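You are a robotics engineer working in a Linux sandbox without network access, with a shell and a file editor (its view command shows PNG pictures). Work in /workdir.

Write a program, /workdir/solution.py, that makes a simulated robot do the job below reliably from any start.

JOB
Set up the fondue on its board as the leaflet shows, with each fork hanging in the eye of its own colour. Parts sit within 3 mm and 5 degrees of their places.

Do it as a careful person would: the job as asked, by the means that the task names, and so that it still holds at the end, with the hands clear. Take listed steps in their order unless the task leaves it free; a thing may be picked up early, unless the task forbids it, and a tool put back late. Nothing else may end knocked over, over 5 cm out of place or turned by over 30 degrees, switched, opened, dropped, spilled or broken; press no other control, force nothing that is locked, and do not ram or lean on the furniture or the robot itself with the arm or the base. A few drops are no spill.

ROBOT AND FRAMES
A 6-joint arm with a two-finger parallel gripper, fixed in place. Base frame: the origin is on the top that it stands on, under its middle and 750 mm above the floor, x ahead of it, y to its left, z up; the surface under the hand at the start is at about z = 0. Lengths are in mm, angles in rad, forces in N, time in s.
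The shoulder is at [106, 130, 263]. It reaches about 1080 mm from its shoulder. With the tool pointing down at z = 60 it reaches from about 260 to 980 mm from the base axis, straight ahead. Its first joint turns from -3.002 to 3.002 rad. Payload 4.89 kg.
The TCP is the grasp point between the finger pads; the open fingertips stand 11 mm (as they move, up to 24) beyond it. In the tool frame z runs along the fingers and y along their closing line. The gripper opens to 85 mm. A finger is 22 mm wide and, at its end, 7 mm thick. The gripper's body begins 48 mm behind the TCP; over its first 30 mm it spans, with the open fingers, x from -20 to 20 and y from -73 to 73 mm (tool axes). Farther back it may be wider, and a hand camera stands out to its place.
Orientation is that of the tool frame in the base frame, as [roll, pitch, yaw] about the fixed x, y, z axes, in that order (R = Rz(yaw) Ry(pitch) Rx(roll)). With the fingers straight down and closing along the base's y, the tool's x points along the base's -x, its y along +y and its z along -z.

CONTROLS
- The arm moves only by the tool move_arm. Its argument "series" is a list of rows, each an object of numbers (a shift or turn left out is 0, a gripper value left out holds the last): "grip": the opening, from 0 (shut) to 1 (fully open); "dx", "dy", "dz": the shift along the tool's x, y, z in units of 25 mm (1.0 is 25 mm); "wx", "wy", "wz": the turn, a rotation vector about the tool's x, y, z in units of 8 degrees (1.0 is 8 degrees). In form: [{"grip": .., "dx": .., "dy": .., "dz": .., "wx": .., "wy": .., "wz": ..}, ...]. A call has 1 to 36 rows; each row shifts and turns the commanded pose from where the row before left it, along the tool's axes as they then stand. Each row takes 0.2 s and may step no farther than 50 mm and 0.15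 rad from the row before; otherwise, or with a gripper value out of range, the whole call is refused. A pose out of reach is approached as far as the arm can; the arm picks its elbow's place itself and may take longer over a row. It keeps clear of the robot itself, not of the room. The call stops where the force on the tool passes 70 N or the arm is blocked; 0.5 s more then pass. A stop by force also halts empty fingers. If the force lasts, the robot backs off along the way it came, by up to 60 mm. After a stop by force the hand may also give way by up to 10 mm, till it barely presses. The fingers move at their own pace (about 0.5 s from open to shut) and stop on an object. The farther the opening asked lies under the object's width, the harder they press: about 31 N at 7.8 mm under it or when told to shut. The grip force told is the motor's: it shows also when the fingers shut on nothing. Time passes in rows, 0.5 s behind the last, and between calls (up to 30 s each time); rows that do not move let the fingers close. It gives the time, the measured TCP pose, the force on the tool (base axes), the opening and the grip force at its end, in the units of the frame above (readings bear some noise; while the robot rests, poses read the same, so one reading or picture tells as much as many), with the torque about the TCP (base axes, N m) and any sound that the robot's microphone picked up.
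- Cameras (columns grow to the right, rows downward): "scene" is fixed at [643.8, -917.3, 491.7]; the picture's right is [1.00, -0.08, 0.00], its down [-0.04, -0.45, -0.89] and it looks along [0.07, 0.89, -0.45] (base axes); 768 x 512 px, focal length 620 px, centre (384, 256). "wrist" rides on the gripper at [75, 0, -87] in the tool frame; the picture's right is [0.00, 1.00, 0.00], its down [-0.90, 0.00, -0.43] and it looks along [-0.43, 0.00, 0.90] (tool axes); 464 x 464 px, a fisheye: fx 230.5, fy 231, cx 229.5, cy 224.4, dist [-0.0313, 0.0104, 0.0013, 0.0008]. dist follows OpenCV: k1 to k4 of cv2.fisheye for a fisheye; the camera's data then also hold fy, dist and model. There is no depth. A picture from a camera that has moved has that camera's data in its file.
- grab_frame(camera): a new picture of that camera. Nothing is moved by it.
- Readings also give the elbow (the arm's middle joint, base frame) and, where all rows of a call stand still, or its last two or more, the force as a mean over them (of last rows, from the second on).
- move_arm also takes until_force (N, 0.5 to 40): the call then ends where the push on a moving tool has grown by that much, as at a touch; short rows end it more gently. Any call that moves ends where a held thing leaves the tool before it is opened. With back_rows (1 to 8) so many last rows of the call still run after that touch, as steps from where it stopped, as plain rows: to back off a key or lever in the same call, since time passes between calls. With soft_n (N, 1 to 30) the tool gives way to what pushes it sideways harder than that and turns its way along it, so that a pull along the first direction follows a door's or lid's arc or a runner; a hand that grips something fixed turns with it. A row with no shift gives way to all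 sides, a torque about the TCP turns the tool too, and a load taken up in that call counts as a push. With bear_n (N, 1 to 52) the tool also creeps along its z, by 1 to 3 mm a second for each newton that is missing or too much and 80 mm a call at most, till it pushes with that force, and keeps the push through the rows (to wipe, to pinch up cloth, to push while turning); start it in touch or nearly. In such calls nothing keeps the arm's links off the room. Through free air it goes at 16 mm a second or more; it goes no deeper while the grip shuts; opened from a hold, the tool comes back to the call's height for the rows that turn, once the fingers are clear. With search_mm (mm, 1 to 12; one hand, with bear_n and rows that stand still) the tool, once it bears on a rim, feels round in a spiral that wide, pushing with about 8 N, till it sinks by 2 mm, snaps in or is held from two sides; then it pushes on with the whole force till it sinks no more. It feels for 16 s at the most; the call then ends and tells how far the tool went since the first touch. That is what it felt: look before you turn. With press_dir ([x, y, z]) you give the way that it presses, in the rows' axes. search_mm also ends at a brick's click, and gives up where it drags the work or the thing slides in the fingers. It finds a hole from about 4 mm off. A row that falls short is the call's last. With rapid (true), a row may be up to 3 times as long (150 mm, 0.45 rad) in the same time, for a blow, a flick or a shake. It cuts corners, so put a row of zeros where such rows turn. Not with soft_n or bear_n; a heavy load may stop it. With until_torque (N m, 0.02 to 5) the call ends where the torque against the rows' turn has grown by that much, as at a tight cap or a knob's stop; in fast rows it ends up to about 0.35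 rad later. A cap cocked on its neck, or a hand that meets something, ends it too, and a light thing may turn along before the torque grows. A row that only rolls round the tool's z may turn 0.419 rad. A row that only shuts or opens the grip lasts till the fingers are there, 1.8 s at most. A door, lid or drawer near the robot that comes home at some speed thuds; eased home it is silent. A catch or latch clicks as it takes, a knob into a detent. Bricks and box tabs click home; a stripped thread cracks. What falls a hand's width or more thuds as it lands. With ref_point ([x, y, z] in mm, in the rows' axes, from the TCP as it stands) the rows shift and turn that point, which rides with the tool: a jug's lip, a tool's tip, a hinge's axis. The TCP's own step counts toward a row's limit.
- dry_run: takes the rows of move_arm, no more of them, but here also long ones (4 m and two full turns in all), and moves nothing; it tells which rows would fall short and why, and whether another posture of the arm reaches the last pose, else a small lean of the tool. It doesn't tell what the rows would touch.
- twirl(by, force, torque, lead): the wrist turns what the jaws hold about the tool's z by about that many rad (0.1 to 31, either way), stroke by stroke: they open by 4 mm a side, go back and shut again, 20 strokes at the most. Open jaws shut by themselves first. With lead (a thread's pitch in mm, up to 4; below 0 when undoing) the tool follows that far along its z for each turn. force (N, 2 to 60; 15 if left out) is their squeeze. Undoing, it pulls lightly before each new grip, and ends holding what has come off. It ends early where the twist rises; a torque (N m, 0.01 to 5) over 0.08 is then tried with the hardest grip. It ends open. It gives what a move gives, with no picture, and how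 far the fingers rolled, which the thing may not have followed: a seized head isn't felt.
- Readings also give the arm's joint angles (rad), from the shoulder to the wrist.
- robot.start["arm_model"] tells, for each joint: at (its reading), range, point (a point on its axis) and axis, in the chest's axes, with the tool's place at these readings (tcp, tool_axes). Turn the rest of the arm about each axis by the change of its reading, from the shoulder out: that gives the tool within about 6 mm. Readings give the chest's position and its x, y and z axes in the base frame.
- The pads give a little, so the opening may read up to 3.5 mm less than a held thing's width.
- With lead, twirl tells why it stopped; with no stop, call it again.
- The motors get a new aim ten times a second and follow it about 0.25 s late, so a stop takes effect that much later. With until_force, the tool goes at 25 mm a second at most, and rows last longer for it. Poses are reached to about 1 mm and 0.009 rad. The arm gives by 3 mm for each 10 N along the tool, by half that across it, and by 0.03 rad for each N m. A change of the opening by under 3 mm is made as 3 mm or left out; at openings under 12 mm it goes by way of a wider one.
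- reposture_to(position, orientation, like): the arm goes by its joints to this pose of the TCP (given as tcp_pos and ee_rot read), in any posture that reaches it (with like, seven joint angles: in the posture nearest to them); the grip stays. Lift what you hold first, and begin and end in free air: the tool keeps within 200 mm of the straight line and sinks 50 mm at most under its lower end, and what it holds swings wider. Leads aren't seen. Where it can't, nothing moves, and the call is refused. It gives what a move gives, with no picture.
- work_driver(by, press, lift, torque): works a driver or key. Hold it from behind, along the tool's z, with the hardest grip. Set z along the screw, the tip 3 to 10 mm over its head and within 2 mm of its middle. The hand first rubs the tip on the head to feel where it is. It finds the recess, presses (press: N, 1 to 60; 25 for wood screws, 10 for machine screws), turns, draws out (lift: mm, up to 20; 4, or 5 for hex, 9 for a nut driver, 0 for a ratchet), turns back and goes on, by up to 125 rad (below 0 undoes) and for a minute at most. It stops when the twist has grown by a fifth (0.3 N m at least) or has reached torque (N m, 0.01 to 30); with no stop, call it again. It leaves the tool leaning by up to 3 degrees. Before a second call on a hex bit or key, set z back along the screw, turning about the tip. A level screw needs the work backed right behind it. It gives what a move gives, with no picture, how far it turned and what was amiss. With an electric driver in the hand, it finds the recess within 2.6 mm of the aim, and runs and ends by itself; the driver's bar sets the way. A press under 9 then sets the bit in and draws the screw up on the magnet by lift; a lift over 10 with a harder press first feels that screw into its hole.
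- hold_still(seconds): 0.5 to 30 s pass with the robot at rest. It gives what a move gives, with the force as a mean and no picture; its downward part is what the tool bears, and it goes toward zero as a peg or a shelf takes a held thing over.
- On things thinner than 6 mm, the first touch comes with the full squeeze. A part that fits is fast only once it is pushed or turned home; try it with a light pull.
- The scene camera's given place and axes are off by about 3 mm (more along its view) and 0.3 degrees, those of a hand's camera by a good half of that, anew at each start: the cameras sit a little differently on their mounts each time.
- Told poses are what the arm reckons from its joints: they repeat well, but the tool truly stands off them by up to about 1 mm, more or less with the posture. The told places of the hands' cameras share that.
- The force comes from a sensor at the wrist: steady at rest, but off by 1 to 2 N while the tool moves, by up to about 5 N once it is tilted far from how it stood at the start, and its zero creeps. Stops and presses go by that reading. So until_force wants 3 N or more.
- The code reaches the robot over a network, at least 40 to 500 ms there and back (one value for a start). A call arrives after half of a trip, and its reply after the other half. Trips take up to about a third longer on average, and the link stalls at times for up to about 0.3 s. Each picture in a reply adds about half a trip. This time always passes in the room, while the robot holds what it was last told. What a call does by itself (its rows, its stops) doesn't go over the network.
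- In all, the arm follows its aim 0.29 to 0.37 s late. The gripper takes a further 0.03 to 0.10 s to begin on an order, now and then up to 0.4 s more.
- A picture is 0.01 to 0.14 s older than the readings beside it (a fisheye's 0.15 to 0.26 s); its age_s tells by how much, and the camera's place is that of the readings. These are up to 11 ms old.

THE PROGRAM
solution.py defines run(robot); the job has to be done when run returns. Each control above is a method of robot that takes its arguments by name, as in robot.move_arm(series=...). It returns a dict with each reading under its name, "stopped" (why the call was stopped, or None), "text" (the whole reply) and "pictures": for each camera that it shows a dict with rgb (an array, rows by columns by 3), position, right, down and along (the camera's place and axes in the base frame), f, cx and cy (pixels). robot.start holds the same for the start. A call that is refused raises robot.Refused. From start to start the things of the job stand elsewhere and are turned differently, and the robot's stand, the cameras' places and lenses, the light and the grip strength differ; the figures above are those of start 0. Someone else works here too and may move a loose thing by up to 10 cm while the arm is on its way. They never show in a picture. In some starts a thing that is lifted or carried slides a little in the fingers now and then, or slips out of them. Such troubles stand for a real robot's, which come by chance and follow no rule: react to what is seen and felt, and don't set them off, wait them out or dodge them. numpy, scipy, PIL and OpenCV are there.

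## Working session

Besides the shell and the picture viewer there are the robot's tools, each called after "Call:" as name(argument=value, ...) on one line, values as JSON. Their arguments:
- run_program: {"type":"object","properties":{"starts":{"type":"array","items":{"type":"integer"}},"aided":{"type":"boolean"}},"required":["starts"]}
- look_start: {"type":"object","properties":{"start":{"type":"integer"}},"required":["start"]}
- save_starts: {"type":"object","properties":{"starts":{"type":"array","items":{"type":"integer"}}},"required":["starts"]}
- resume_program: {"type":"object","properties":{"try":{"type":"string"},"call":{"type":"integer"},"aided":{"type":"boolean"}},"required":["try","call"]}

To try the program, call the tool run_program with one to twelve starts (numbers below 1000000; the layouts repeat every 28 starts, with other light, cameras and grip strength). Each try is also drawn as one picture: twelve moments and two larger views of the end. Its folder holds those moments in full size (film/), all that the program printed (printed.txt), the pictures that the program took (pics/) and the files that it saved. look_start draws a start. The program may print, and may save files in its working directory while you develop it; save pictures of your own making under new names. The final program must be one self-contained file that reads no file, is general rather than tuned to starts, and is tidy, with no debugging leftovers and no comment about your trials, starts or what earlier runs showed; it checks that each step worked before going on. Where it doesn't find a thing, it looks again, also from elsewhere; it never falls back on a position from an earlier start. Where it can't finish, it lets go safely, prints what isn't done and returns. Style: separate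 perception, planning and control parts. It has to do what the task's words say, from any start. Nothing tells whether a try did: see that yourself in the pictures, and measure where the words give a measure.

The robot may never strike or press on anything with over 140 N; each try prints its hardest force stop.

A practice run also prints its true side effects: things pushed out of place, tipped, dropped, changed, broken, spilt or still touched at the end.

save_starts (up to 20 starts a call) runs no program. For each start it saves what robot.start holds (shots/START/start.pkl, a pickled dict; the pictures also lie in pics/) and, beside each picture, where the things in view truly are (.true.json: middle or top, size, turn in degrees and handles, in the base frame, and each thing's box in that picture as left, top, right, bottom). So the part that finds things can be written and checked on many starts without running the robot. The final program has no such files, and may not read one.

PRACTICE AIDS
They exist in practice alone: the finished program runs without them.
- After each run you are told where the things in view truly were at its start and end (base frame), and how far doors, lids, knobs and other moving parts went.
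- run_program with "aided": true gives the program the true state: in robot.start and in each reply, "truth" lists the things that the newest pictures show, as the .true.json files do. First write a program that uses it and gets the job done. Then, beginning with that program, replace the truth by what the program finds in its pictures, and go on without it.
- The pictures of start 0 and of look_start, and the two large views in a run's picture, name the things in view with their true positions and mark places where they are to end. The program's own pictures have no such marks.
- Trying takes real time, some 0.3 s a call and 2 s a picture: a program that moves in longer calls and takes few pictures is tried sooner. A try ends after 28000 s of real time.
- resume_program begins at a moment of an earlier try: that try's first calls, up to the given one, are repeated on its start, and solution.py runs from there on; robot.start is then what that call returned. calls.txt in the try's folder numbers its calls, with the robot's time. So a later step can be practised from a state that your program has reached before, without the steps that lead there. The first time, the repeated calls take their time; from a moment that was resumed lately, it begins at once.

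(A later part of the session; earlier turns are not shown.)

Call:
run_program(starts=[66,73,74,76,77,78,79,80,81,82], aided=true)

```text
start 66: the program ran to its end; ended at 798 s after 472 calls; force stops 0; side effects: none; picture: runs/018_start66/film.png
truly, at the start (base frame, mm): fondue board middle [539.0, -148.0, 68.0], turned 0.0 degrees; burner cup middle [989.0, -322.0, 12.0], turned -74.0 degrees; fuel tin middle [387.0, -338.0, 20.0], turned -15.0 degrees; flame ring middle [470.0, -335.0, 8.0], turned 114.0 degrees; snuffer middle [551.0, -383.0, 16.0], turned -149.0 degrees; iron stand middle [817.0, -358.0, 43.0], turned 77.0 degrees; fondue pot middle [849.0, -145.0, 36.0], turned 106.0 degrees; pot lid middle [250.0, -68.0, 20.0], turned -112.0 degrees; fondue fork middle [216.0, -351.0, 20.0], turned -102.0 degrees; fondue fork middle [223.0, -315.0, 20.0], turned -102.0 degrees; fondue fork middle [230.0, -280.0, 20.0], turned -102.0 degrees; fondue fork middle [238.0, -245.0, 20.0], turned -102.0 degrees; fork rest middle [225.0, -297.0, 12.0], turned 168.0 degrees
truly, at the end (base frame, mm): fondue board middle [539.0, -148.0, 68.0], turned 0.0 degrees; burner cup middle [479.0, -148.0, 30.0], turned -109.0 degrees; fuel tin middle [479.0, -148.0, 42.0], turned 9.0 degrees; flame ring middle [480.0, -149.0, 58.0], turned 132.0 degrees; snuffer middle [592.0, -199.0, 34.0], turned -125.0 degrees; iron stand middle [479.0, -149.0, 61.0], turned 120.0 degrees; fondue pot middle [481.0, -179.0, 133.0], turned 0.0 degrees; pot lid middle [479.0, -148.0, 182.0], turned -123.0 degrees; fondue fork middle [657.0, -130.0, 113.0], turned 65.0 degrees; fondue fork middle [658.0, -205.0, 113.0], turned 59.0 degrees; fondue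 fork middle [657.0, -91.0, 113.0], turned 21.0 degrees; fondue fork middle [658.0, -167.0, 113.0], turned 14.0 degrees; leaflet middle [608.0, 115.0, 133.0], turned -8.0 degrees
The fondue is set up.

start 73: the program ran to its end; ended at 718 s after 396 calls; force stops 0; side effects: none; picture: runs/018_start73/film.png
truly, at the start (base frame, mm): fondue board middle [610.0, 43.0, 68.0], turned 41.0 degrees; burner cup middle [972.0, 200.0, 12.0], turned 132.0 degrees; fuel tin middle [632.0, -170.0, 20.0], turned 153.0 degrees; flame ring middle [740.0, -130.0, 8.0], turned 128.0 degrees; snuffer middle [812.0, -6.0, 16.0], turned -119.0 degrees; iron stand middle [919.0, 67.0, 43.0], turned 50.0 degrees; fondue pot middle [823.0, 256.0, 36.0], turned -62.0 degrees; pot lid middle [419.0, -157.0, 20.0], turned 42.0 degrees; fondue fork middle [553.0, -346.0, 20.0], turned -55.0 degrees; fondue fork middle [532.0, -316.0, 20.0], turned -55.0 degrees; fondue fork middle [511.0, -287.0, 20.0], turned -55.0 degrees; fondue fork middle [490.0, -258.0, 20.0], turned -55.0 degrees; fork rest middle [520.0, -303.0, 12.0], turned -145.0 degrees
truly, at the end (base frame, mm): fondue board middle [610.0, 43.0, 68.0], turned 41.0 degrees; burner cup middle [565.0, 3.0, 30.0], turned 161.0 degrees; fuel tin middle [564.0, 3.0, 42.0], turned 170.0 degrees; flame ring middle [565.0, 3.0, 58.0], turned 139.0 degrees; snuffer middle [682.0, 40.0, 34.0], turned -90.0 degrees; iron stand middle [564.0, 3.0, 61.0], turned 41.0 degrees; fondue pot middle [585.0, -20.0, 133.0], turned 44.0 degrees; pot lid middle [565.0, 3.0, 182.0], turned 71.0 degrees; fondue fork middle [685.0, 135.0, 113.0], turned 89.0 degrees; fondue fork middle [735.0, 78.0, 113.0],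 turned 16.0 degrees; fondue fork middle [661.0, 164.0, 113.0], turned 90.0 degrees; fondue fork middle [710.0, 106.0, 113.0], turned 83.0 degrees; leaflet middle [582.0, 359.0, 133.0], turned 44.0 degrees; fork rest middle [520.0, -303.0, 12.0], turned -145.0 degrees
The fondue is set up.
38 ?fondue pot | 38 fondue pot: it is not where it was

start 74: the program ran to its end; ended at 590 s after 358 calls; force stops 0; side effects: none; picture: runs/018_start74/film.png
truly, at the start (base frame, mm): fondue board middle [569.0, -68.0, 68.0], turned 7.0 degrees; burner cup middle [999.0, -287.0, 12.0], turned -95.0 degrees; fuel tin middle [501.0, -273.0, 20.0], turned -134.0 degrees; flame ring middle [600.0, -255.0, 8.0], turned -168.0 degrees; snuffer middle [678.0, -292.0, 16.0], turned 148.0 degrees; iron stand middle [880.0, -203.0, 43.0], turned 4.0 degrees; fondue pot middle [868.0, -31.0, 36.0], turned 99.0 degrees; pot lid middle [271.0, -43.0, 20.0], turned -8.0 degrees; fondue fork middle [290.0, -268.0, 20.0], turned -92.0 degrees; fondue fork middle [291.0, -232.0, 20.0], turned -92.0 degrees; fondue fork middle [292.0, -196.0, 20.0], turned -92.0 degrees; fondue fork middle [293.0, -160.0, 20.0], turned -92.0 degrees; fork rest middle [289.0, -214.0, 12.0], turned 178.0 degrees
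truly, at the end (base frame, mm): fondue board middle [569.0, -68.0, 68.0], turned 7.0 degrees; burner cup middle [510.0, -75.0, 30.0], turned 14.0 degrees; fuel tin middle [510.0, -76.0, 42.0], turned -115.0 degrees; flame ring middle [510.0, -76.0, 58.0], turned -161.0 degrees; snuffer middle [627.0, -112.0, 34.0], turned 168.0 degrees; iron stand middle [797.0, -243.0, 47.0], turned -46.0 degrees; fondue pot middle [868.0, -31.0, 36.0], turned 99.0 degrees; pot lid middle [271.0, -43.0, 20.0], turned -8.0 degrees; fondue fork middle [290.0, -268.0, 20.0], turned -92.0 degrees; fondue fork middle [291.0, -232.0, 20.0], turned -92.0 degrees; fondue fork middle [292.0, -196.0, 20.0], turned -92.0 degrees; fondue fork middle [293.0, -160.0, 20.0], turned -92.0 degrees; leaflet middle [677.0, 200.0, 133.0], turned -2.0 degrees
Stopped, since the iron stand is nowhere to be seen. Not in place: iron stand, fondue pot, pot lid, red fork, yellow fork, green fork, blue fork.
32 iron stand: it slipped out of the fingers

start 76: the program ran to its end; ended at 922 s after 464 calls; force stops 0; side effects: none; picture: runs/018_start76/film.png
truly, at the start (base frame, mm): fondue board middle [602.0, -122.0, 68.0], turned -5.0 degrees; burner cup middle [1048.0, -247.0, 12.0], turned -166.0 degrees; fuel tin middle [512.0, -335.0, 20.0], turned -85.0 degrees; flame ring middle [635.0, -310.0, 8.0], turned 16.0 degrees; snuffer middle [714.0, -302.0, 16.0], turned -1.0 degrees; iron stand middle [863.0, -285.0, 43.0], turned -24.0 degrees; fondue pot middle [933.0, -99.0, 36.0], turned 81.0 degrees; pot lid middle [323.0, 23.0, 20.0], turned -85.0 degrees; fondue fork middle [342.0, -281.0, 20.0], turned -81.0 degrees; fondue fork middle [336.0, -245.0, 20.0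], turned -81.0 degrees; fondue fork middle [331.0, -210.0, 20.0], turned -81.0 degrees; fondue fork middle [325.0, -174.0, 20.0], turned -81.0 degrees; fork rest middle [332.0, -228.0, 12.0], turned -171.0 degrees
truly, at the end (base frame, mm): fondue board middle [602.0, -122.0, 68.0], turned -5.0 degrees; burner cup middle [542.0, -118.0, 30.0], turned -91.0 degrees; fuel tin middle [542.0, -118.0, 42.0], turned -75.0 degrees; flame ring middle [542.0, -118.0, 58.0], turned 29.0 degrees; snuffer middle [649.0, -176.0, 34.0], turned 6.0 degrees; iron stand middle [541.0, -118.0, 61.0], turned -5.0 degrees; fondue pot middle [539.0, -148.0, 133.0], turned -4.0 degrees; pot lid middle [542.0, -118.0, 182.0], turned -108.0 degrees; fondue fork middle [721.0, -113.0, 113.0], turned 26.0 degrees; fondue fork middle [715.0, -189.0, 113.0], turned 8.0 degrees; fondue fork middle [724.0, -75.0, 113.0], turned 46.0 degrees; fondue fork middle [717.0, -151.0, 113.0], turned 8.0 degrees; leaflet middle [740.0, 173.0, 133.0], turned -15.0 degrees
The fondue is set up.
20 ?fuel tin | 20 fuel tin: it is not where it was

start 77: the program ran to its end; ended at 907 s after 458 calls; force stops 0; side effects: none; picture: runs/018_start77/film.png
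truly, at the start (base frame, mm): fondue board middle [601.0, -187.0, 68.0], turned -7.0 degrees; burner cup middle [995.0, -313.0, 12.0], turned 94.0 degrees; fuel tin middle [474.0, -392.0, 20.0], turned -53.0 degrees; flame ring middle [564.0, -363.0, 8.0], turned -21.0 degrees; snuffer middle [668.0, -393.0, 16.0], turned 169.0 degrees; iron stand middle [819.0, -380.0, 43.0], turned -3.0 degrees; fondue pot middle [909.0, -151.0, 36.0], turned 69.0 degrees; pot lid middle [330.0, -57.0, 20.0], turned 21.0 degrees; fondue fork middle [253.0, -316.0, 20.0], turned -58.0 degrees; fondue fork middle [234.0, -285.0, 20.0], turned -58.0 degrees; fondue fork middle [215.0, -255.0, 20.0], turned -58.0 degrees; fondue fork middle [196.0, -224.0, 20.0], turned -58.0 degrees; fork rest middle [223.0, -271.0, 12.0], turned -148.0 degrees
truly, at the end (base frame, mm): fondue board middle [601.0, -187.0, 68.0], turned -7.0 degrees; burner cup middle [541.0, -180.0, 30.0], turned 80.0 degrees; fuel tin middle [541.0, -180.0, 42.0], turned -29.0 degrees; flame ring middle [541.0, -180.0, 58.0], turned -11.0 degrees; snuffer middle [646.0, -243.0, 34.0], turned 179.0 degrees; iron stand middle [541.0, -179.0, 61.0], turned -7.0 degrees; fondue pot middle [537.0, -210.0, 133.0], turned -7.0 degrees; pot lid middle [541.0, -180.0, 182.0], turned 2.0 degrees; fondue fork middle [720.0, -184.0, 113.0], turned 21.0 degrees; fondue fork middle [710.0, -258.0, 113.0], turned 36.0 degrees; fondue fork middle [725.0, -146.0, 113.0], turned 2.0 degrees; fondue fork middle [715.0, -221.0, 113.0], turned 61.0 degrees; leaflet middle [731.0, 98.0, 133.0], turned 6.0 degrees
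The fondue is set up.
40 fondue pot short 6 True

start 78: the program ran to its end; ended at 983 s after 615 calls; force stops 0; side effects: none; picture: runs/018_start78/film.png
truly, at the start (base frame, mm): fondue board middle [644.0, -195.0, 68.0], turned -168.0 degrees; burner cup middle [1044.0, -294.0, 12.0], turned 110.0 degrees; fuel tin middle [531.0, -379.0, 20.0], turned -156.0 degrees; flame ring middle [639.0, -370.0, 8.0], turned 149.0 degrees; snuffer middle [777.0, -387.0, 16.0], turned 144.0 degrees; iron stand middle [915.0, -356.0, 43.0], turned 176.0 degrees; fondue pot middle [952.0, -155.0, 36.0], turned -89.0 degrees; pot lid middle [384.0, -137.0, 20.0], turned 7.0 degrees; fondue fork middle [284.0, -366.0, 20.0], turned -84.0 degrees; fondue fork middle [280.0, -331.0, 20.0], turned -84.0 degrees; fondue fork middle [277.0, -295.0, 20.0], turned -84.0 degrees; fondue fork middle [273.0, -259.0, 20.0], turned -84.0 degrees; leaflet middle [763.0, 142.0, 133.0], turned -10.0 degrees
truly, at the end (base frame, mm): fondue board middle [644.0, -195.0, 68.0], turned -168.0 degrees; burner cup middle [703.0, -183.0, 30.0], turned 32.0 degrees; flame ring middle [703.0, -183.0, 58.0], turned 173.0 degrees; snuffer middle [582.0, -158.0, 34.0], turned 90.0 degrees; iron stand middle [702.0, -183.0, 61.0], turned -168.0 degrees; fondue pot middle [696.0, -153.0, 133.0], turned -170.0 degrees; pot lid middle [702.0, -184.0, 182.0], turned 25.0 degrees; fondue fork middle [532.0, -238.0, 113.0], turned 122.0 degrees; fondue fork middle [517.0, -164.0, 113.0], turned -6.0 degrees; fondue fork middle [539.0, -276.0, 113.0], turned 123.0 degrees; fondue fork middle [525.0, -200.0, 113.0], turned 122.0 degrees; leaflet middle [763.0, 142.0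, 133.0], turned -10.0 degrees
The fondue is set up.
18 burner cup: the board or the leaflet is nowhere to be seen | 37 burner cup: the board or the leaflet is nowhere to be seen | 58 burner cup short 5 True

start 79: the program ran to its end; ended at 1054 s after 614 calls; force stops 0; side effects: none; picture: runs/018_start79/film.png
truly, at the start (base frame, mm): fondue board middle [670.0, -1.0, 68.0], turned 41.0 degrees; burner cup middle [1064.0, 206.0, 12.0], turned -147.0 degrees; fuel tin middle [535.0, 95.0, 20.0], turned -83.0 degrees; flame ring middle [709.0, -198.0, 8.0], turned -24.0 degrees; snuffer middle [988.0, 267.0, 16.0], turned -61.0 degrees; iron stand middle [936.0, 117.0, 43.0], turned 46.0 degrees; fondue pot middle [861.0, 312.0, 36.0], turned 129.0 degrees; pot lid middle [343.0, -54.0, 20.0], turned -69.0 degrees; fondue fork middle [502.0, -286.0, 20.0], turned -75.0 degrees; fondue fork middle [493.0, -251.0, 20.0], turned -75.0 degrees; fondue fork middle [484.0, -216.0, 20.0], turned -75.0 degrees; fondue fork middle [475.0, -181.0, 20.0], turned -75.0 degrees; fork rest middle [486.0, -234.0, 12.0], turned -165.0 degrees
truly, at the end (base frame, mm): fondue board middle [670.0, -1.0, 68.0], turned 41.0 degrees; burner cup middle [625.0, -40.0, 30.0], turned -87.0 degrees; fuel tin middle [625.0, -40.0, 42.0], turned -96.0 degrees; flame ring middle [625.0, -40.0, 58.0], turned -13.0 degrees; snuffer middle [742.0, -3.0, 34.0], turned -103.0 degrees; iron stand middle [625.0, -40.0, 61.0], turned 42.0 degrees; fondue pot middle [646.0, -63.0, 133.0], turned 42.0 degrees; pot lid middle [625.0, -40.0, 182.0], turned -69.0 degrees; fondue fork middle [745.0, 92.0, 113.0], turned 84.0 degrees; fondue fork middle [796.0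, 35.0, 113.0], turned 17.0 degrees; fondue fork middle [720.0, 120.0, 113.0], turned 103.0 degrees; fondue fork middle [771.0, 63.0, 113.0], turned 60.0 degrees; leaflet middle [506.0, 331.0, 133.0], turned 52.0 degrees
The fondue is set up.

start 80: the program ran to its end; ended at 683 s after 413 calls; force stops 0; side effects: none; picture: runs/018_start80/film.png
truly, at the start (base frame, mm): fondue board middle [630.0, 53.0, 68.0], turned 48.0 degrees; burner cup middle [1059.0, 176.0, 12.0], turned 75.0 degrees; fuel tin middle [681.0, -140.0, 20.0], turned 58.0 degrees; flame ring middle [809.0, -60.0, 8.0], turned -154.0 degrees; snuffer middle [845.0, 37.0, 16.0], turned -64.0 degrees; iron stand middle [948.0, 110.0, 43.0], turned 48.0 degrees; fondue pot middle [875.0, 292.0, 36.0], turned 138.0 degrees; pot lid middle [417.0, -107.0, 20.0], turned 43.0 degrees; fondue fork middle [581.0, -316.0, 20.0], turned -45.0 degrees; fondue fork middle [556.0, -290.0, 20.0], turned -45.0 degrees; fondue fork middle [531.0, -265.0, 20.0], turned -45.0 degrees; fondue fork middle [505.0, -239.0, 20.0], turned -45.0 degrees; leaflet middle [518.0, 340.0, 133.0], turned 32.0 degrees; fork rest middle [542.0, -279.0, 12.0], turned -135.0 degrees
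truly, at the end (base frame, mm): fondue board middle [630.0, 53.0, 68.0], turned 48.0 degrees; burner cup middle [590.0, 9.0, 30.0], turned -3.0 degrees; fuel tin middle [590.0, 9.0, 42.0], turned 69.0 degrees; flame ring middle [590.0, 9.0, 58.0], turned -154.0 degrees; snuffer middle [702.0, 59.0, 34.0], turned -40.0 degrees; iron stand middle [589.0, 9.0, 61.0], turned 49.0 degrees; fondue pot middle [612.0, -11.0, 133.0], turned 48.0 degrees; pot lid middle [590.0, 9.0, 182.0], turned 68.0 degrees; fondue fork middle [694.0, 154.0, 113.0], turned 95.0 degrees; fondue fork middle [751.0, 103.0, 113.0], turned 29.0 degrees; fondue fork middle [666.0, 179.0, 113.0], turned 97.0 degrees; fondue fork middle [723.0, 129.0, 113.0], turned 90.0 degrees; leaflet middle [518.0, 340.0, 133.0], turned 32.0 degrees; fork rest middle [542.0, -279.0, 12.0], turned -135.0 degrees
The fondue is set up.

start 81: the program ran to its end; ended at 891 s after 570 calls; force stops 0; side effects: none; picture: runs/018_start81/film.png
truly, at the start (base frame, mm): fondue board middle [658.0, 11.0, 68.0], turned -135.0 degrees; burner cup middle [1076.0, 234.0, 12.0], turned 0.0 degrees; fuel tin middle [686.0, -219.0, 20.0], turned -137.0 degrees; flame ring middle [764.0, -100.0, 8.0], turned -100.0 degrees; snuffer middle [870.0, -25.0, 16.0], turned 56.0 degrees; iron stand middle [959.0, 117.0, 43.0], turned 30.0 degrees; fondue pot middle [850.0, 263.0, 36.0], turned 130.0 degrees; pot lid middle [372.0, -98.0, 20.0], turned 18.0 degrees; fondue fork middle [543.0, -269.0, 20.0], turned -42.0 degrees; fondue fork middle [516.0, -245.0, 20.0], turned -42.0 degrees; fondue fork middle [489.0, -221.0, 20.0], turned -42.0 degrees; fondue fork middle [463.0, -197.0,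 20.0], turned -42.0 degrees; leaflet middle [478.0, 303.0, 133.0], turned 35.0 degrees
truly, at the end (base frame, mm): fondue board middle [658.0, 11.0, 68.0], turned -135.0 degrees; burner cup middle [701.0, 53.0, 30.0], turned 66.0 degrees; fuel tin middle [702.0, 53.0, 42.0], turned -116.0 degrees; flame ring middle [701.0, 52.0, 58.0], turned -91.0 degrees; snuffer middle [586.0, 8.0, 34.0], turned -6.0 degrees; iron stand middle [701.0, 54.0, 61.0], turned -15.0 degrees; fondue pot middle [679.0, 75.0, 133.0], turned -135.0 degrees; pot lid middle [701.0, 54.0, 182.0], turned 52.0 degrees; fondue fork middle [589.0, -87.0, 113.0], turned 154.0 degrees; fondue fork middle [535.0, -33.0, 113.0], turned 43.0 degrees; fondue fork middle [616.0, -113.0, 113.0], turned -64.0 degrees; fondue fork middle [562.0, -60.0, 113.0], turned 147.0 degrees; leaflet middle [473.0, 306.0, 133.0], turned 34.0 degrees; fork rest middle [501.0, -234.0, 12.0], turned -132.0 degrees
The fondue is set up.

start 82: the program ran to its end; ended at 1139 s after 735 calls; force stops 0; side effects: none; picture: runs/018_start82/film.png
truly, at the start (base frame, mm): fondue board middle [654.0, 32.0, 68.0], turned 45.0 degrees; burner cup middle [1082.0, 213.0, 12.0], turned 59.0 degrees; fuel tin middle [805.0, -7.0, 20.0], turned -35.0 degrees; flame ring middle [701.0, -141.0, 8.0], turned -112.0 degrees; snuffer middle [879.0, 19.0, 16.0], turned 98.0 degrees; iron stand middle [965.0, 112.0, 43.0], turned -150.0 degrees; fondue pot middle [882.0, 307.0, 36.0], turned -30.0 degrees; pot lid middle [364.0, -22.0, 20.0], turned -45.0 degrees; fondue fork middle [514.0, -313.0, 20.0], turned -38.0 degrees; fondue fork middle [485.0, -291.0, 20.0], turned -38.0 degrees;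 fondue fork middle [457.0, -269.0, 20.0], turned -38.0 degrees; fondue fork middle [428.0, -247.0, 20.0], turned -38.0 degrees; leaflet middle [561.0, 305.0, 133.0], turned 40.0 degrees
truly, at the end (base frame, mm): fondue board middle [654.0, 32.0, 68.0], turned 45.0 degrees; burner cup middle [611.0, -11.0, 30.0], turned 128.0 degrees; fuel tin middle [612.0, -11.0, 42.0], turned -14.0 degrees; flame ring middle [613.0, -11.0, 58.0], turned -103.0 degrees; snuffer middle [726.0, 33.0, 34.0], turned 113.0 degrees; iron stand middle [611.0, -11.0, 61.0], turned 165.0 degrees; fondue pot middle [633.0, -33.0, 133.0], turned 43.0 degrees; pot lid middle [611.0, -11.0, 182.0], turned -30.0 degrees; fondue fork middle [724.0, 128.0, 113.0], turned 100.0 degrees; fondue fork middle [778.0, 75.0, 113.0], turned 21.0 degrees; fondue fork middle [697.0, 155.0, 113.0], turned 106.0 degrees; fondue fork middle [751.0, 102.0, 113.0], turned 88.0 degrees; leaflet middle [557.0, 301.0, 133.0], turned 40.0 degrees
The fondue is set up.
```

```bash
cd /workdir; ls; wc -l src/*; ls runs | tail -30
```

```text
aims.pkl
aims.py
base.py
cam0.py
data.py
dev.py
e1.py
e2.py
e3.py
e4.py
e5.py
e6.py
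ed.py
ev.sh
final.py
kin0.py
layouts.py
lib.py
m3.py
meas.py
meas2.py
mk.sh
mont.py
moved.py
o1.txt
o2.txt
ov.py
pics
runs
se.sh
shots
solution.py
src
start0
sup.pkl
t1.py
t10.py
t11.py
t12.py
t13.py
t14.py
t15.py
t16.py
t17.py
t18.py
t19.py
t2.py
t20.py
t21.py
t22.py
t23.py
t24.py
t25.py
t26.py
t27.py
t3.py
t4.py
t5.py
t6.py
t7.py
t8.py
t9.py
v
  164 src/a_head.py
  180 src/b_set.py
  100 src/c0_world.py
  251 src/c1_fit.py
  188 src/c2_find.py
  152 src/d_kin.py
  217 src/e2_grasp.py
   88 src/e_route.py
  214 src/f2_scout.py
  174 src/f_arm.py
  328 src/g_job.py
 2056 total
015_start44
015_start47
015_start55
015_start56
016_start47
016_start57
016_start59
016_start60
016_start61
016_start63
016_start64
016_start65
017_start65
017_start66
017_start67
017_start68
017_start69
017_start70
017_start71
017_start72
018_start66
018_start73
018_start74
018_start76
018_start77
018_start78
018_start79
018_start80
018_start81
018_start82
```

```bash
cd /workdir; cat src/a_head.py src/b_set.py src/c0_world.py
```

```text
"""Sets up the fondue set on its board, in the order of the leaflet.

Parts of this file: geometry helpers, the set's measures, perception, planning, control, the job.
Lengths are in mm and angles in rad. A pose is a 4 x 4 matrix in the base frame.
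"""
from copy import copy
from dataclasses import dataclass, field
from itertools import product

import cv2
import numpy as np
from scipy.optimize import linear_sum_assignment
from scipy.sparse.csgraph import dijkstra
from scipy.spatial import ConvexHull
from scipy.spatial.transform import Rotation

# ======================================================================================
# Geometry helpers
# ======================================================================================

X, Y, Z = np.eye(3)
DEG = np.pi / 180
TURN = 2 * np.pi


def unit(v):
    v = np.asarray(v, float)
    return v / (np.linalg.norm(v, axis=-1, keepdims=True) + 1e-12)


def pose(position=(0, 0, 0), rotation=np.eye(3)):
    T = np.eye(4)
    T[:3, :3], T[:3, 3] = rotation, position
    return T


def shift(x=0.0, y=0.0, z=0.0):
    return pose((x, y, z))


def spin(axis, angle):
    return pose(rotation=Rotation.from_rotvec(np.asarray(axis, float) * angle).as_matrix())


def step(delta):
    """The pose made of a shift (first three) and a rotation vector (last three)."""
    return pose(delta[:3], Rotation.from_rotvec(delta[3:]).as_matrix())


def difference(A, B):
    """The shift and rotation vector that lead from A to B, in A's axes."""
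    D = inverse(A) @ B
    return np.r_[D[:3, 3], Rotation.from_matrix(D[:3, :3]).as_rotvec()]


def inverse(T):
    return pose(-T[:3, :3].T @ T[:3, 3], T[:3, :3].T)


def carry(T, points):
    return np.asarray(points, float) @ T[:3, :3].T + T[:3, 3]


def moved(T, by):
    return pose(T[:3, 3] + by, T[:3, :3])


def flat(x, y, z=0.0, yaw=0.0):
    return shift(x, y, z) @ spin(Z, yaw)


def yaw_of(T):
    return np.arctan2(T[1, 0], T[0, 0])


def lean_of(T):
    return np.arccos(np.clip(T[2, 2], -1, 1))


def swing(a, b):
    """The least rotation that turns direction a into b."""
    axis = np.cross(a, b)
    return spin(unit(axis) if np.linalg.norm(axis) > 1e-9 else X, np.arctan2(np.linalg.norm(axis), a @ b))


def wrap(angle, period=TURN):
    return (angle + period / 2) % period - period / 2


def heading(angle):
    return np.stack([np.cos(angle), np.sin(angle), np.zeros_like(angle)], -1)


def hand_down(yaw=0.0, lean=0.0):
    """Fingers down, with the camera looking toward yaw; a positive lean points them away from yaw."""
    return spin(Z, yaw) @ spin(Y, lean + np.pi)


def fingertip(gap):
    """How far the fingertips stand beyond the TCP; the fingers swing on parallel links."""
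    return np.sqrt(57.5 ** 2 - (gap / 2 - 5.5) ** 2) - 33.2


@dataclass
class Box:
    frame: np.ndarray
    low: tuple
    high: tuple

    def placed(self, T):
        return Box(T @ self.frame, self.low, self.high)

    def distance(self, points):
        p = carry(inverse(self.frame), points)
        d = np.maximum(self.low - p, p - self.high)
        return np.linalg.norm(np.maximum(d, 0), axis=-1) + np.minimum(d.max(-1), 0)

    def hides(self, points, eye):
        back = inverse(self.frame)
        p = carry(back, points)
        d = carry(back, eye) - p + 1e-9
        a, b = (self.low - p) / d, (self.high - p) / d
        return np.maximum(np.minimum(a, b).max(-1), 0) < np.minimum(np.maximum(a, b).min(-1), 1)


@dataclass
class Tube:
    """A cylinder round its frame's z axis, hollow if it has a bore."""
    frame: np.ndarray
    radius: float
    low: float
    high: float
    bore: float = -1e3

    def placed(self, T):
        return Tube(T @ self.frame, self.radius, self.low, self.high, self.bore)

    def distance(self, points):
        p = carry(inverse(self.frame), points)
        r = np.hypot(p[..., 0], p[..., 1])
        a = np.maximum(r - self.radius, self.bore - r)
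        b = np.maximum(self.low - p[..., 2], p[..., 2] - self.high)
        return np.hypot(np.maximum(a, 0), np.maximum(b, 0)) + np.minimum(np.maximum(a, b), 0)

    def hides(self, points, eye, skin=0.8):
        back = inverse(self.frame)
        p = carry(back, points)
        d = carry(back, eye) - p + 1e-9
        a, b = (self.low + skin - p[:, 2]) / d[:, 2], (self.high - skin - p[:, 2]) / d[:, 2]
        t0, t1 = np.maximum(np.minimum(a, b), 0), np.minimum(np.maximum(a, b), 1)
        nearest = np.clip(-np.sum(p[:, :2] * d[:, :2], 1) / np.sum(d[:, :2] ** 2, 1), t0, t1)
        r0, r1, rn = (np.linalg.norm(p[:, :2] + t[:, None] * d[:, :2], axis=1) for t in (t0, t1, nearest))
        return (t0 < t1) & (rn < self.radius - skin) & (np.maximum(r0, r1) > self.bore + skin)


def nearest(solids, points):
    """The distance of each point from the nearest of the solids."""
    distance = np.full(points.shape[:-1], np.inf)
    for solid in solids:
        distance = np.minimum(distance, solid.distance(points))
    return distance


ORIGIN = np.eye(4)


# ======================================================================================
# The fondue set: measures, outlines and looks
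# ======================================================================================

# Weights of red, green and blue that make a surface stand out from what lies round it.
BRIGHT, DARK = np.array([0.3, 0.4, 0.3]), np.array([-0.3, -0.4, -0.3])
BRASS, WOOD = np.array([0.4, 0.6, -0.3]), np.array([-0.1, -0.3, -0.6])
CUES = {"red": np.array([0.8, -0.4, -0.4]), "yellow": np.array([0.4, 0.4, -0.8]),
        "green": np.array([-0.6, 1.0, -0.4]), "blue": np.array([-0.7, -0.1, 0.8])}
COLOURS = tuple(CUES)

EDGE = np.dtype([("at", float, 3), ("along", float, 3), ("cap", float, 3), ("wall", float, 3), ("cue", float, 3),
                 ("girth", float), ("either", bool), ("contour", bool), ("crease", bool)])


def edges(count, **values):
    out = np.zeros(count, EDGE)
    for name, value in values.items():
        out[name] = value
    return out


def rim(radius, z, cue, centre=(0, 0), bore=False, under=False, count=None, **kind):
    """A round edge between a flat face and a wall. The cue is high on the face's side, or on either side.

    A contour counts only where it is seen against the background, a crease only where both faces are seen."""
    count = count or int(np.clip(2.2 * radius, 18, 90))
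    out = heading(np.arange(count) * TURN / count)
    return edges(count, at=out * radius + (*centre, z), along=np.cross(Z, out), cap=-Z if under else Z,
                 wall=-out if bore else out, cue=cue, **kind)


def border(a, b, cue, count=24):
    """A straight contour edge of a top face that lies to the left of the way from a to b."""
    along = unit(np.subtract(b, a))
    return edges(count, at=np.linspace(a, b, count + 2)[1:-1], along=along, cap=Z, wall=np.cross(along, Z),
                 cue=cue, contour=True)


def rod(a, b, radii, cue, count=12, either=False):
    """Both flanks of a round rod."""
    return np.concatenate([edges(count, at=np.linspace(a, b, count), along=unit(np.subtract(b, a)), cue=cue,
                                 girth=side * np.linspace(*radii, count), either=either) for side in (-1, 1)])


def ring_of_balls(radius, z, size):
    count = max(1, int(np.ceil(TURN * radius / (1.3 * size))))
    return [(*(radius * heading(a)[:2]), z, size) for a in np.arange(count) * TURN / count]


def corner_balls(xs, ys):
    return np.array([(x, y, 0, 0) for x in xs for y in ys], float)


@dataclass
class Shape:
    """A rigid thing in its own frame, which has z up when the thing is in its place."""
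    outline: np.ndarray
    solids: list
    balls: np.ndarray  # (x, y, z, radius); they cover a part, and mark the foot of any other thing
    symmetry: int = 0  # 0 for a round thing, else how many turned poses look the same

    def solids_at(self, T):
        return [solid.placed(T) for solid in self.solids]


BOARD_TOP, TALLEST = 18.0, 270.0
BURNER, SNUFFER_SEAT = np.array([-60.0, 0.0]), np.array([52.0, -50.0])
LEGS = 58 * heading(np.array([90, 210, 330]) * DEG)[:, :2]
EYES = np.array([(118.0, y, 135.0) for y in (-57, -19, 19, 57)])
HANDLE_TURN = -90 * DEG
LEAFLET_FACE = shift(0, -27, 133) @ spin(X, 62 * DEG)
FORK_HANDLE, FORK_RADIUS, FORK_BLADE, FORK_REST_HEIGHT = 66.0, 7.0, 110.0, 20.0


def brass_ring(centre, outer, inner, z):
    return [rim(outer, z, BRASS, centre), rim(inner, z, BRASS, centre, bore=True)]


def eye_outline(index, colour):
    centre, z = EYES[index, :2], EYES[index, 2] - 1
    return np.concatenate([rim(11.6, z, CUES[colour], centre, contour=True),
                           rim(6.4, z, BRIGHT, centre, bore=True, either=True)])


def printed(*corners):
    """The edge of a picture on the leaflet; the picture lies to the left of the way through these corners."""
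    points, normal = carry(LEAFLET_FACE, np.pad(corners, ((0, 0), (0, 1)))), LEAFLET_FACE[:3, 2]
    return np.concatenate([edges(12, at=np.linspace(a, b, 14)[1:-1], along=unit(b - a), cap=normal, cue=DARK,
                                 wall=np.cross(unit(b - a), normal)) for a, b in zip(points, points[1:])])


def board_shape(eye_colours=()):
    corners = [(-150, -90, 14.5), (150, -90, 14.5), (150, 90, 14.5), (-150, 90, 14.5)]
    outline = [border(corners[i - 1], corners[i], WOOD) for i in range(4)]
    outline += brass_ring(BURNER, 34.1, 31.0, 24) + brass_ring(SNUFFER_SEAT, 26.1, 23.0, 24)
    for leg in LEGS:
        outline += brass_ring(BURNER + leg, 9.7, 6.8, 26)
    outline += [eye_outline(i, colour) for i, colour in enumerate(eye_colours)]
    solids = [Box(ORIGIN, (-149, -89, 0), (149, 89, 13.5))]
    solids += [Tube(shift(*BURNER), 34, 14, 23.5, 31), Tube(shift(*SNUFFER_SEAT), 26, 14, 23.5, 23)]
    solids += [Tube(shift(*(BURNER + leg)), 9.6, 14, 25.5, 6.8) for leg in LEGS]
    solids += [Tube(shift(118, y), 5, 14, 135) for y in (-82, 82)]
    solids += [Tube(shift(*eye[:2]), 11.5, 121, 134, 6.4) for eye in EYES]
    solids += [Box(ORIGIN, (113, y - 8, 123), (123, y + 8, 132)) for y in (-76, -38, 0, 38, 76)]
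    return Shape(np.concatenate(outline), solids, corner_balls((-150, 150), (-90, 90)), 1)


def fork_shape(colour):
    """The origin is the handle's shoulder, which comes to rest on the eye; the tines spread along x."""
    cue = CUES[colour]
    outline = [rod((0, 0, 3), (0, 0, 61), (7, 7), cue, 18), rim(7, 0, cue, under=True),
               rim(5, FORK_HANDLE, cue, contour=True),
               rod((0, 0, -3), (0, 0, -11), (4.7, 4.7), BRIGHT, 5, either=True),
               rod((0, 0, -21), (0, 0, -82), (1.9, 1.9), BRIGHT, 18, either=True),
               rod((0, 0, -91), (0, 0, -103), (3.7, 3.7), BRIGHT, 6, either=True)]
    balls = [(0, 0, z, 8) for z in range(5, 66, 14)] + [(0, 0, -z, 4) for z in range(10, 111, 12)]
    return Shape(np.concatenate(outline), [Tube(ORIGIN, 7, 0, FORK_HANDLE), Tube(ORIGIN, 0.8, -FORK_BLADE, 0)],
                 np.array(balls, float), 1)


SHAPES = {
    "burner cup": Shape(
        np.concatenate([rim(29, 24, BRIGHT, either=True), rim(25.7, 24, BRIGHT, bore=True),
                        rim(25.7, 2.7, BRIGHT)]),
        [Tube(ORIGIN, 29, 0, 24, 25.7)], np.array(ring_of_balls(17, 12, 14))),
    "fuel tin": Shape(
        np.concatenate([rim(20, 40, CUES["blue"]), rim(23.5, 40, BRIGHT, either=True),
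                        rim(22.3, 0, DARK, under=True, contour=True)]),
        [Tube(ORIGIN, 22.3, 0, 40), Tube(ORIGIN, 23.5, 34, 40)],
        np.array(ring_of_balls(11, 12, 14) + ring_of_balls(11, 28, 14))),
    "flame ring": Shape(
        np.concatenate([rim(27.3, 15.7, CUES["yellow"], contour=True), rim(10.5, 16, BRASS, bore=True),
                        rim(27.3, 15.7, BRIGHT, crease=True), rim(28.3, 0, WOOD, under=True, contour=True)]),
        [Tube(ORIGIN, 27.5, 0, 15.7, 10.8)], np.array(ring_of_balls(19, 8, 10))),
    "snuffer": Shape(
        np.concatenate([rim(8.7, 30, DARK, count=38, contour=True), rim(8.7, 18, DARK, under=True, count=38, contour=True),
                        rod((0, 0, 19), (0, 0, 28), (8.8, 8.8), DARK, 5), rim(20.3, 8, BRIGHT, either=True),
                        rim(20.3, 0, BRIGHT, under=True, contour=True, either=True)]),
        [Tube(ORIGIN, 20.3, 0, 8), Tube(ORIGIN, 8.7, 17, 30)], np.array(ring_of_balls(13, 7, 9) + [(0, 0, 22, 11)])),
    "iron stand": Shape(
        np.concatenate([rim(64, 85.5, DARK, contour=True), rim(46, 85.5, DARK, bore=True, contour=True),
                        rim(64, 74.5, DARK, under=True, contour=True),
                        rim(46, 74.5, DARK, bore=True, under=True, contour=True)]
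                       + [rod((*leg, 6), (*leg, 70), (4, 4), DARK) for leg in LEGS]),
        [Tube(ORIGIN, 64, 74.5, 85.5, 46)] + [Tube(shift(*leg), 4, 0, 75) for leg in LEGS],
        np.array(ring_of_balls(55, 80, 11) + [(*leg, z, 6) for leg in LEGS for z in range(5, 75, 12)]), 3),
    "fondue pot": Shape(
        np.concatenate([rim(70, 71.5, CUES["red"], contour=True), rim(65, 71.5, CUES["red"], bore=True),
                        rod((78, 0, 56), (124, 0, 60), (8.6, 11.3), CUES["red"], 16)]),
        [Tube(ORIGIN, 70, 20, 71.5, 65), Tube(ORIGIN, 62, 0, 20),
         Tube(shift(z=58) @ spin(Y, 90 * DEG), 10.5, 70, 131)],
        np.array(ring_of_balls(52, 55, 19) + ring_of_balls(45, 22, 22) + [(x, 0, 58, 13) for x in (82, 100, 119)]), 1),
    "pot lid": Shape(
        np.concatenate([rim(70.8, 9.5, CUES["red"]), rim(12.5, 38, -CUES["red"] + DARK, contour=True),
                        rim(12.5, 27, -CUES["red"] + DARK, under=True, contour=True)]),
        [Tube(ORIGIN, 70.8, 0, 9.5), Tube(ORIGIN, 12.5, 27, 38), Tube(ORIGIN, 6, 10, 27)],
        np.array(ring_of_balls(63, 8, 9) + ring_of_balls(35, 12, 12) + [(0, 0, 28, 14)])),
    **{f"{colour} fork": fork_shape(colour) for colour in COLOURS},
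    "fork rest": Shape(edges(0), [Box(ORIGIN, (-63, -72, 0), (107, 72, 5))]
                       + [Box(shift(x), (-5, -72, 0), (5, 72, 24)) for x in (-42, 55)],
                       corner_balls((-63, 107), (-72, 72))),
    "leaflet": Shape(
        np.concatenate([printed((56, -124), (150, -124), (150, -67.5), (56, -67.5), (56, -124)),
                        printed((-100, 39), (105, 39)),
                        printed((-195, 75), (-137, 49), (-105, 80), (-161, 100), (-195, 75))]),
        [Box(LEAFLET_FACE, (-211, -150, -5), (211, 151, -0.5)), Box(ORIGIN, (-210, -90, 0), (210, 97, 3)),
         Box(ORIGIN, (-115, 14, 0), (115, 97, 180))],
        corner_balls((-210, 210), (-96, 96))),
}
BOARD = "fondue board"
FORKS = [f"{colour} fork" for colour in COLOURS]
STACK = ["burner cup", "fuel tin", "flame ring", "iron stand", "fondue pot", "pot lid"]


def lying(x, y, z, direction):
    """The pose of a fork that lies with its shoulder here and its tines toward direction."""
    return flat(x, y, z, direction - 90 * DEG) @ spin(X, 90 * DEG)


@dataclass
class Part:
    """Where a part goes and how it is taken."""
    seat: np.ndarray  # its pose on the board
    entry: float  # how far it sinks from first meeting its seat
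    hover: float  # the height over its seat at which it is brought in
    width: float = 0.0  # of what the fingers close on
    height: float = 0.0  # of the pads' lowest corner over the part's foot
    radius: float = 0.0  # of the hold from the part's axis, where it is taken by its wall


PARTS = {
    "burner cup": Part(flat(*BURNER, 18), 7, 45, 58, 11),
    "fuel tin": Part(flat(*BURNER, 22), 20, 55, 48, 25),
    "flame ring": Part(flat(*BURNER, 50), 12, 48, 57, 3),
    "snuffer": Part(flat(*SNUFFER_SEAT, 18), 7, 45, 18, 15),
    "iron stand": Part(flat(*BURNER, 18), 9, 85, 19.4, 66, 54.3),
    "fondue pot": Part(flat(*BURNER, 97, HANDLE_TURN), 7, 45, 6, 44, 67),
    "pot lid": Part(flat(*BURNER, 162.5), 7, 42, 25.5, 23),
    **{fork: Part(ORIGIN, FORK_BLADE, FORK_BLADE + 28) for fork in FORKS},
}


def misfit(name, A, B):
    """How far apart two poses of a part are: the distance and the greater of the angles that matter."""
    d, shape = difference(A, B), SHAPES[name]
    angle = np.arccos(np.clip(A[:3, 2] @ B[:3, 2], -1, 1))
    if shape.symmetry and name not in FORKS:
        angle = max(angle, abs(wrap(d[5], TURN / shape.symmetry)))
    return np.linalg.norm(d[:3]), angle


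def is_askew(name, T):
    """Whether a part stands or lies otherwise than flat."""
    return abs(T[2, 2]) > np.sin(4 * DEG) if name in FORKS else lean_of(T) > 3 * DEG


class World:
    """Where things are believed to be."""

    def __init__(self):
        self.shapes = {**SHAPES, BOARD: board_shape()}
        self.poses, self.eye_colours, self.seated = {}, [], []
        self.doubts = set()  # things that may not be where they are believed to be
        self.unseen = []  # solids that stand for room that hasn't been searched yet
        self.table = None

    def solids(self, *without):
        return [solid for name, T in self.poses.items() if name not in without
                for solid in self.shapes[name].solids_at(T)]

    def whereabouts(self, name):
        """The room in which a thing may be if it has been moved."""
        radius, top = {BOARD: (300, 205), "leaflet": (320, TALLEST)}.get(name, (170, 90))
        return Tube(shift(*self.poses[name][:2, 3]), radius, 0, top)

    def hazards(self, *without):
        return self.unseen + [self.whereabouts(name) for name in self.doubts - set(without) if name in self.poses]

    def seat(self, name):
        if name in FORKS:
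            return self.poses[BOARD] @ pose(EYES[self.eye_colours.index(name.split()[0])])
        return self.poses[BOARD] @ PARTS[name].seat

    def forks_on_rest(self):
        return [name for name in FORKS if name in self.poses and abs(self.poses[name][2, 3] - FORK_REST_HEIGHT) < 2
                and abs(self.poses[name][2, 2]) < 0.03]

    def relocate(self, name, T):
        """Notes a thing's new pose; what stands on the board or lies on the fork rest goes along."""
        riders = self.seated if name == BOARD and name in self.poses else []
        if name in self.forks_on_rest() and abs(T[2, 3] - FORK_REST_HEIGHT) < 2 and "fork rest" in self.poses:
            if np.linalg.norm(T[:3, 3] - self.poses[name][:3, 3]) > 10:
                riders = ["fork rest", *self.forks_on_rest()]
        self.poses.update({rider: T @ inverse(self.poses[name]) @ self.poses[rider] for rider in riders})
        self.poses[name] = T

    def with_poses(self, changes):
        """A copy in which some things stand elsewhere, or are gone (None)."""
        other = copy(self)
        other.poses = {name: T for name, T in {**self.poses, **changes}.items() if T is not None}
        return other

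    def place_fork_rest(self):
        forks = np.array([self.poses[name] for name in self.forks_on_rest()])
        if len(forks):
            (x, y, _), tines = forks[:, :3, 3].mean(0), -forks[:, :3, 2].sum(0)
            self.poses["fork rest"] = flat(x, y, 0, np.arctan2(tines[1], tines[0]))

    def outline_table(self):
        """The table reaches at least as far as the things that stand on it."""
        feet = [circle(100)]
        for name, T in self.poses.items():
            feet.append(carry(T, self.shapes[name].balls[:, :3])[:, :2])
        self.table = ConvexHull(np.vstack(feet)).equations

    def depth_on_table(self, points):
        return -(points[..., :2] @ self.table[:, :2].T + self.table[:, 2]).max(-1)
```

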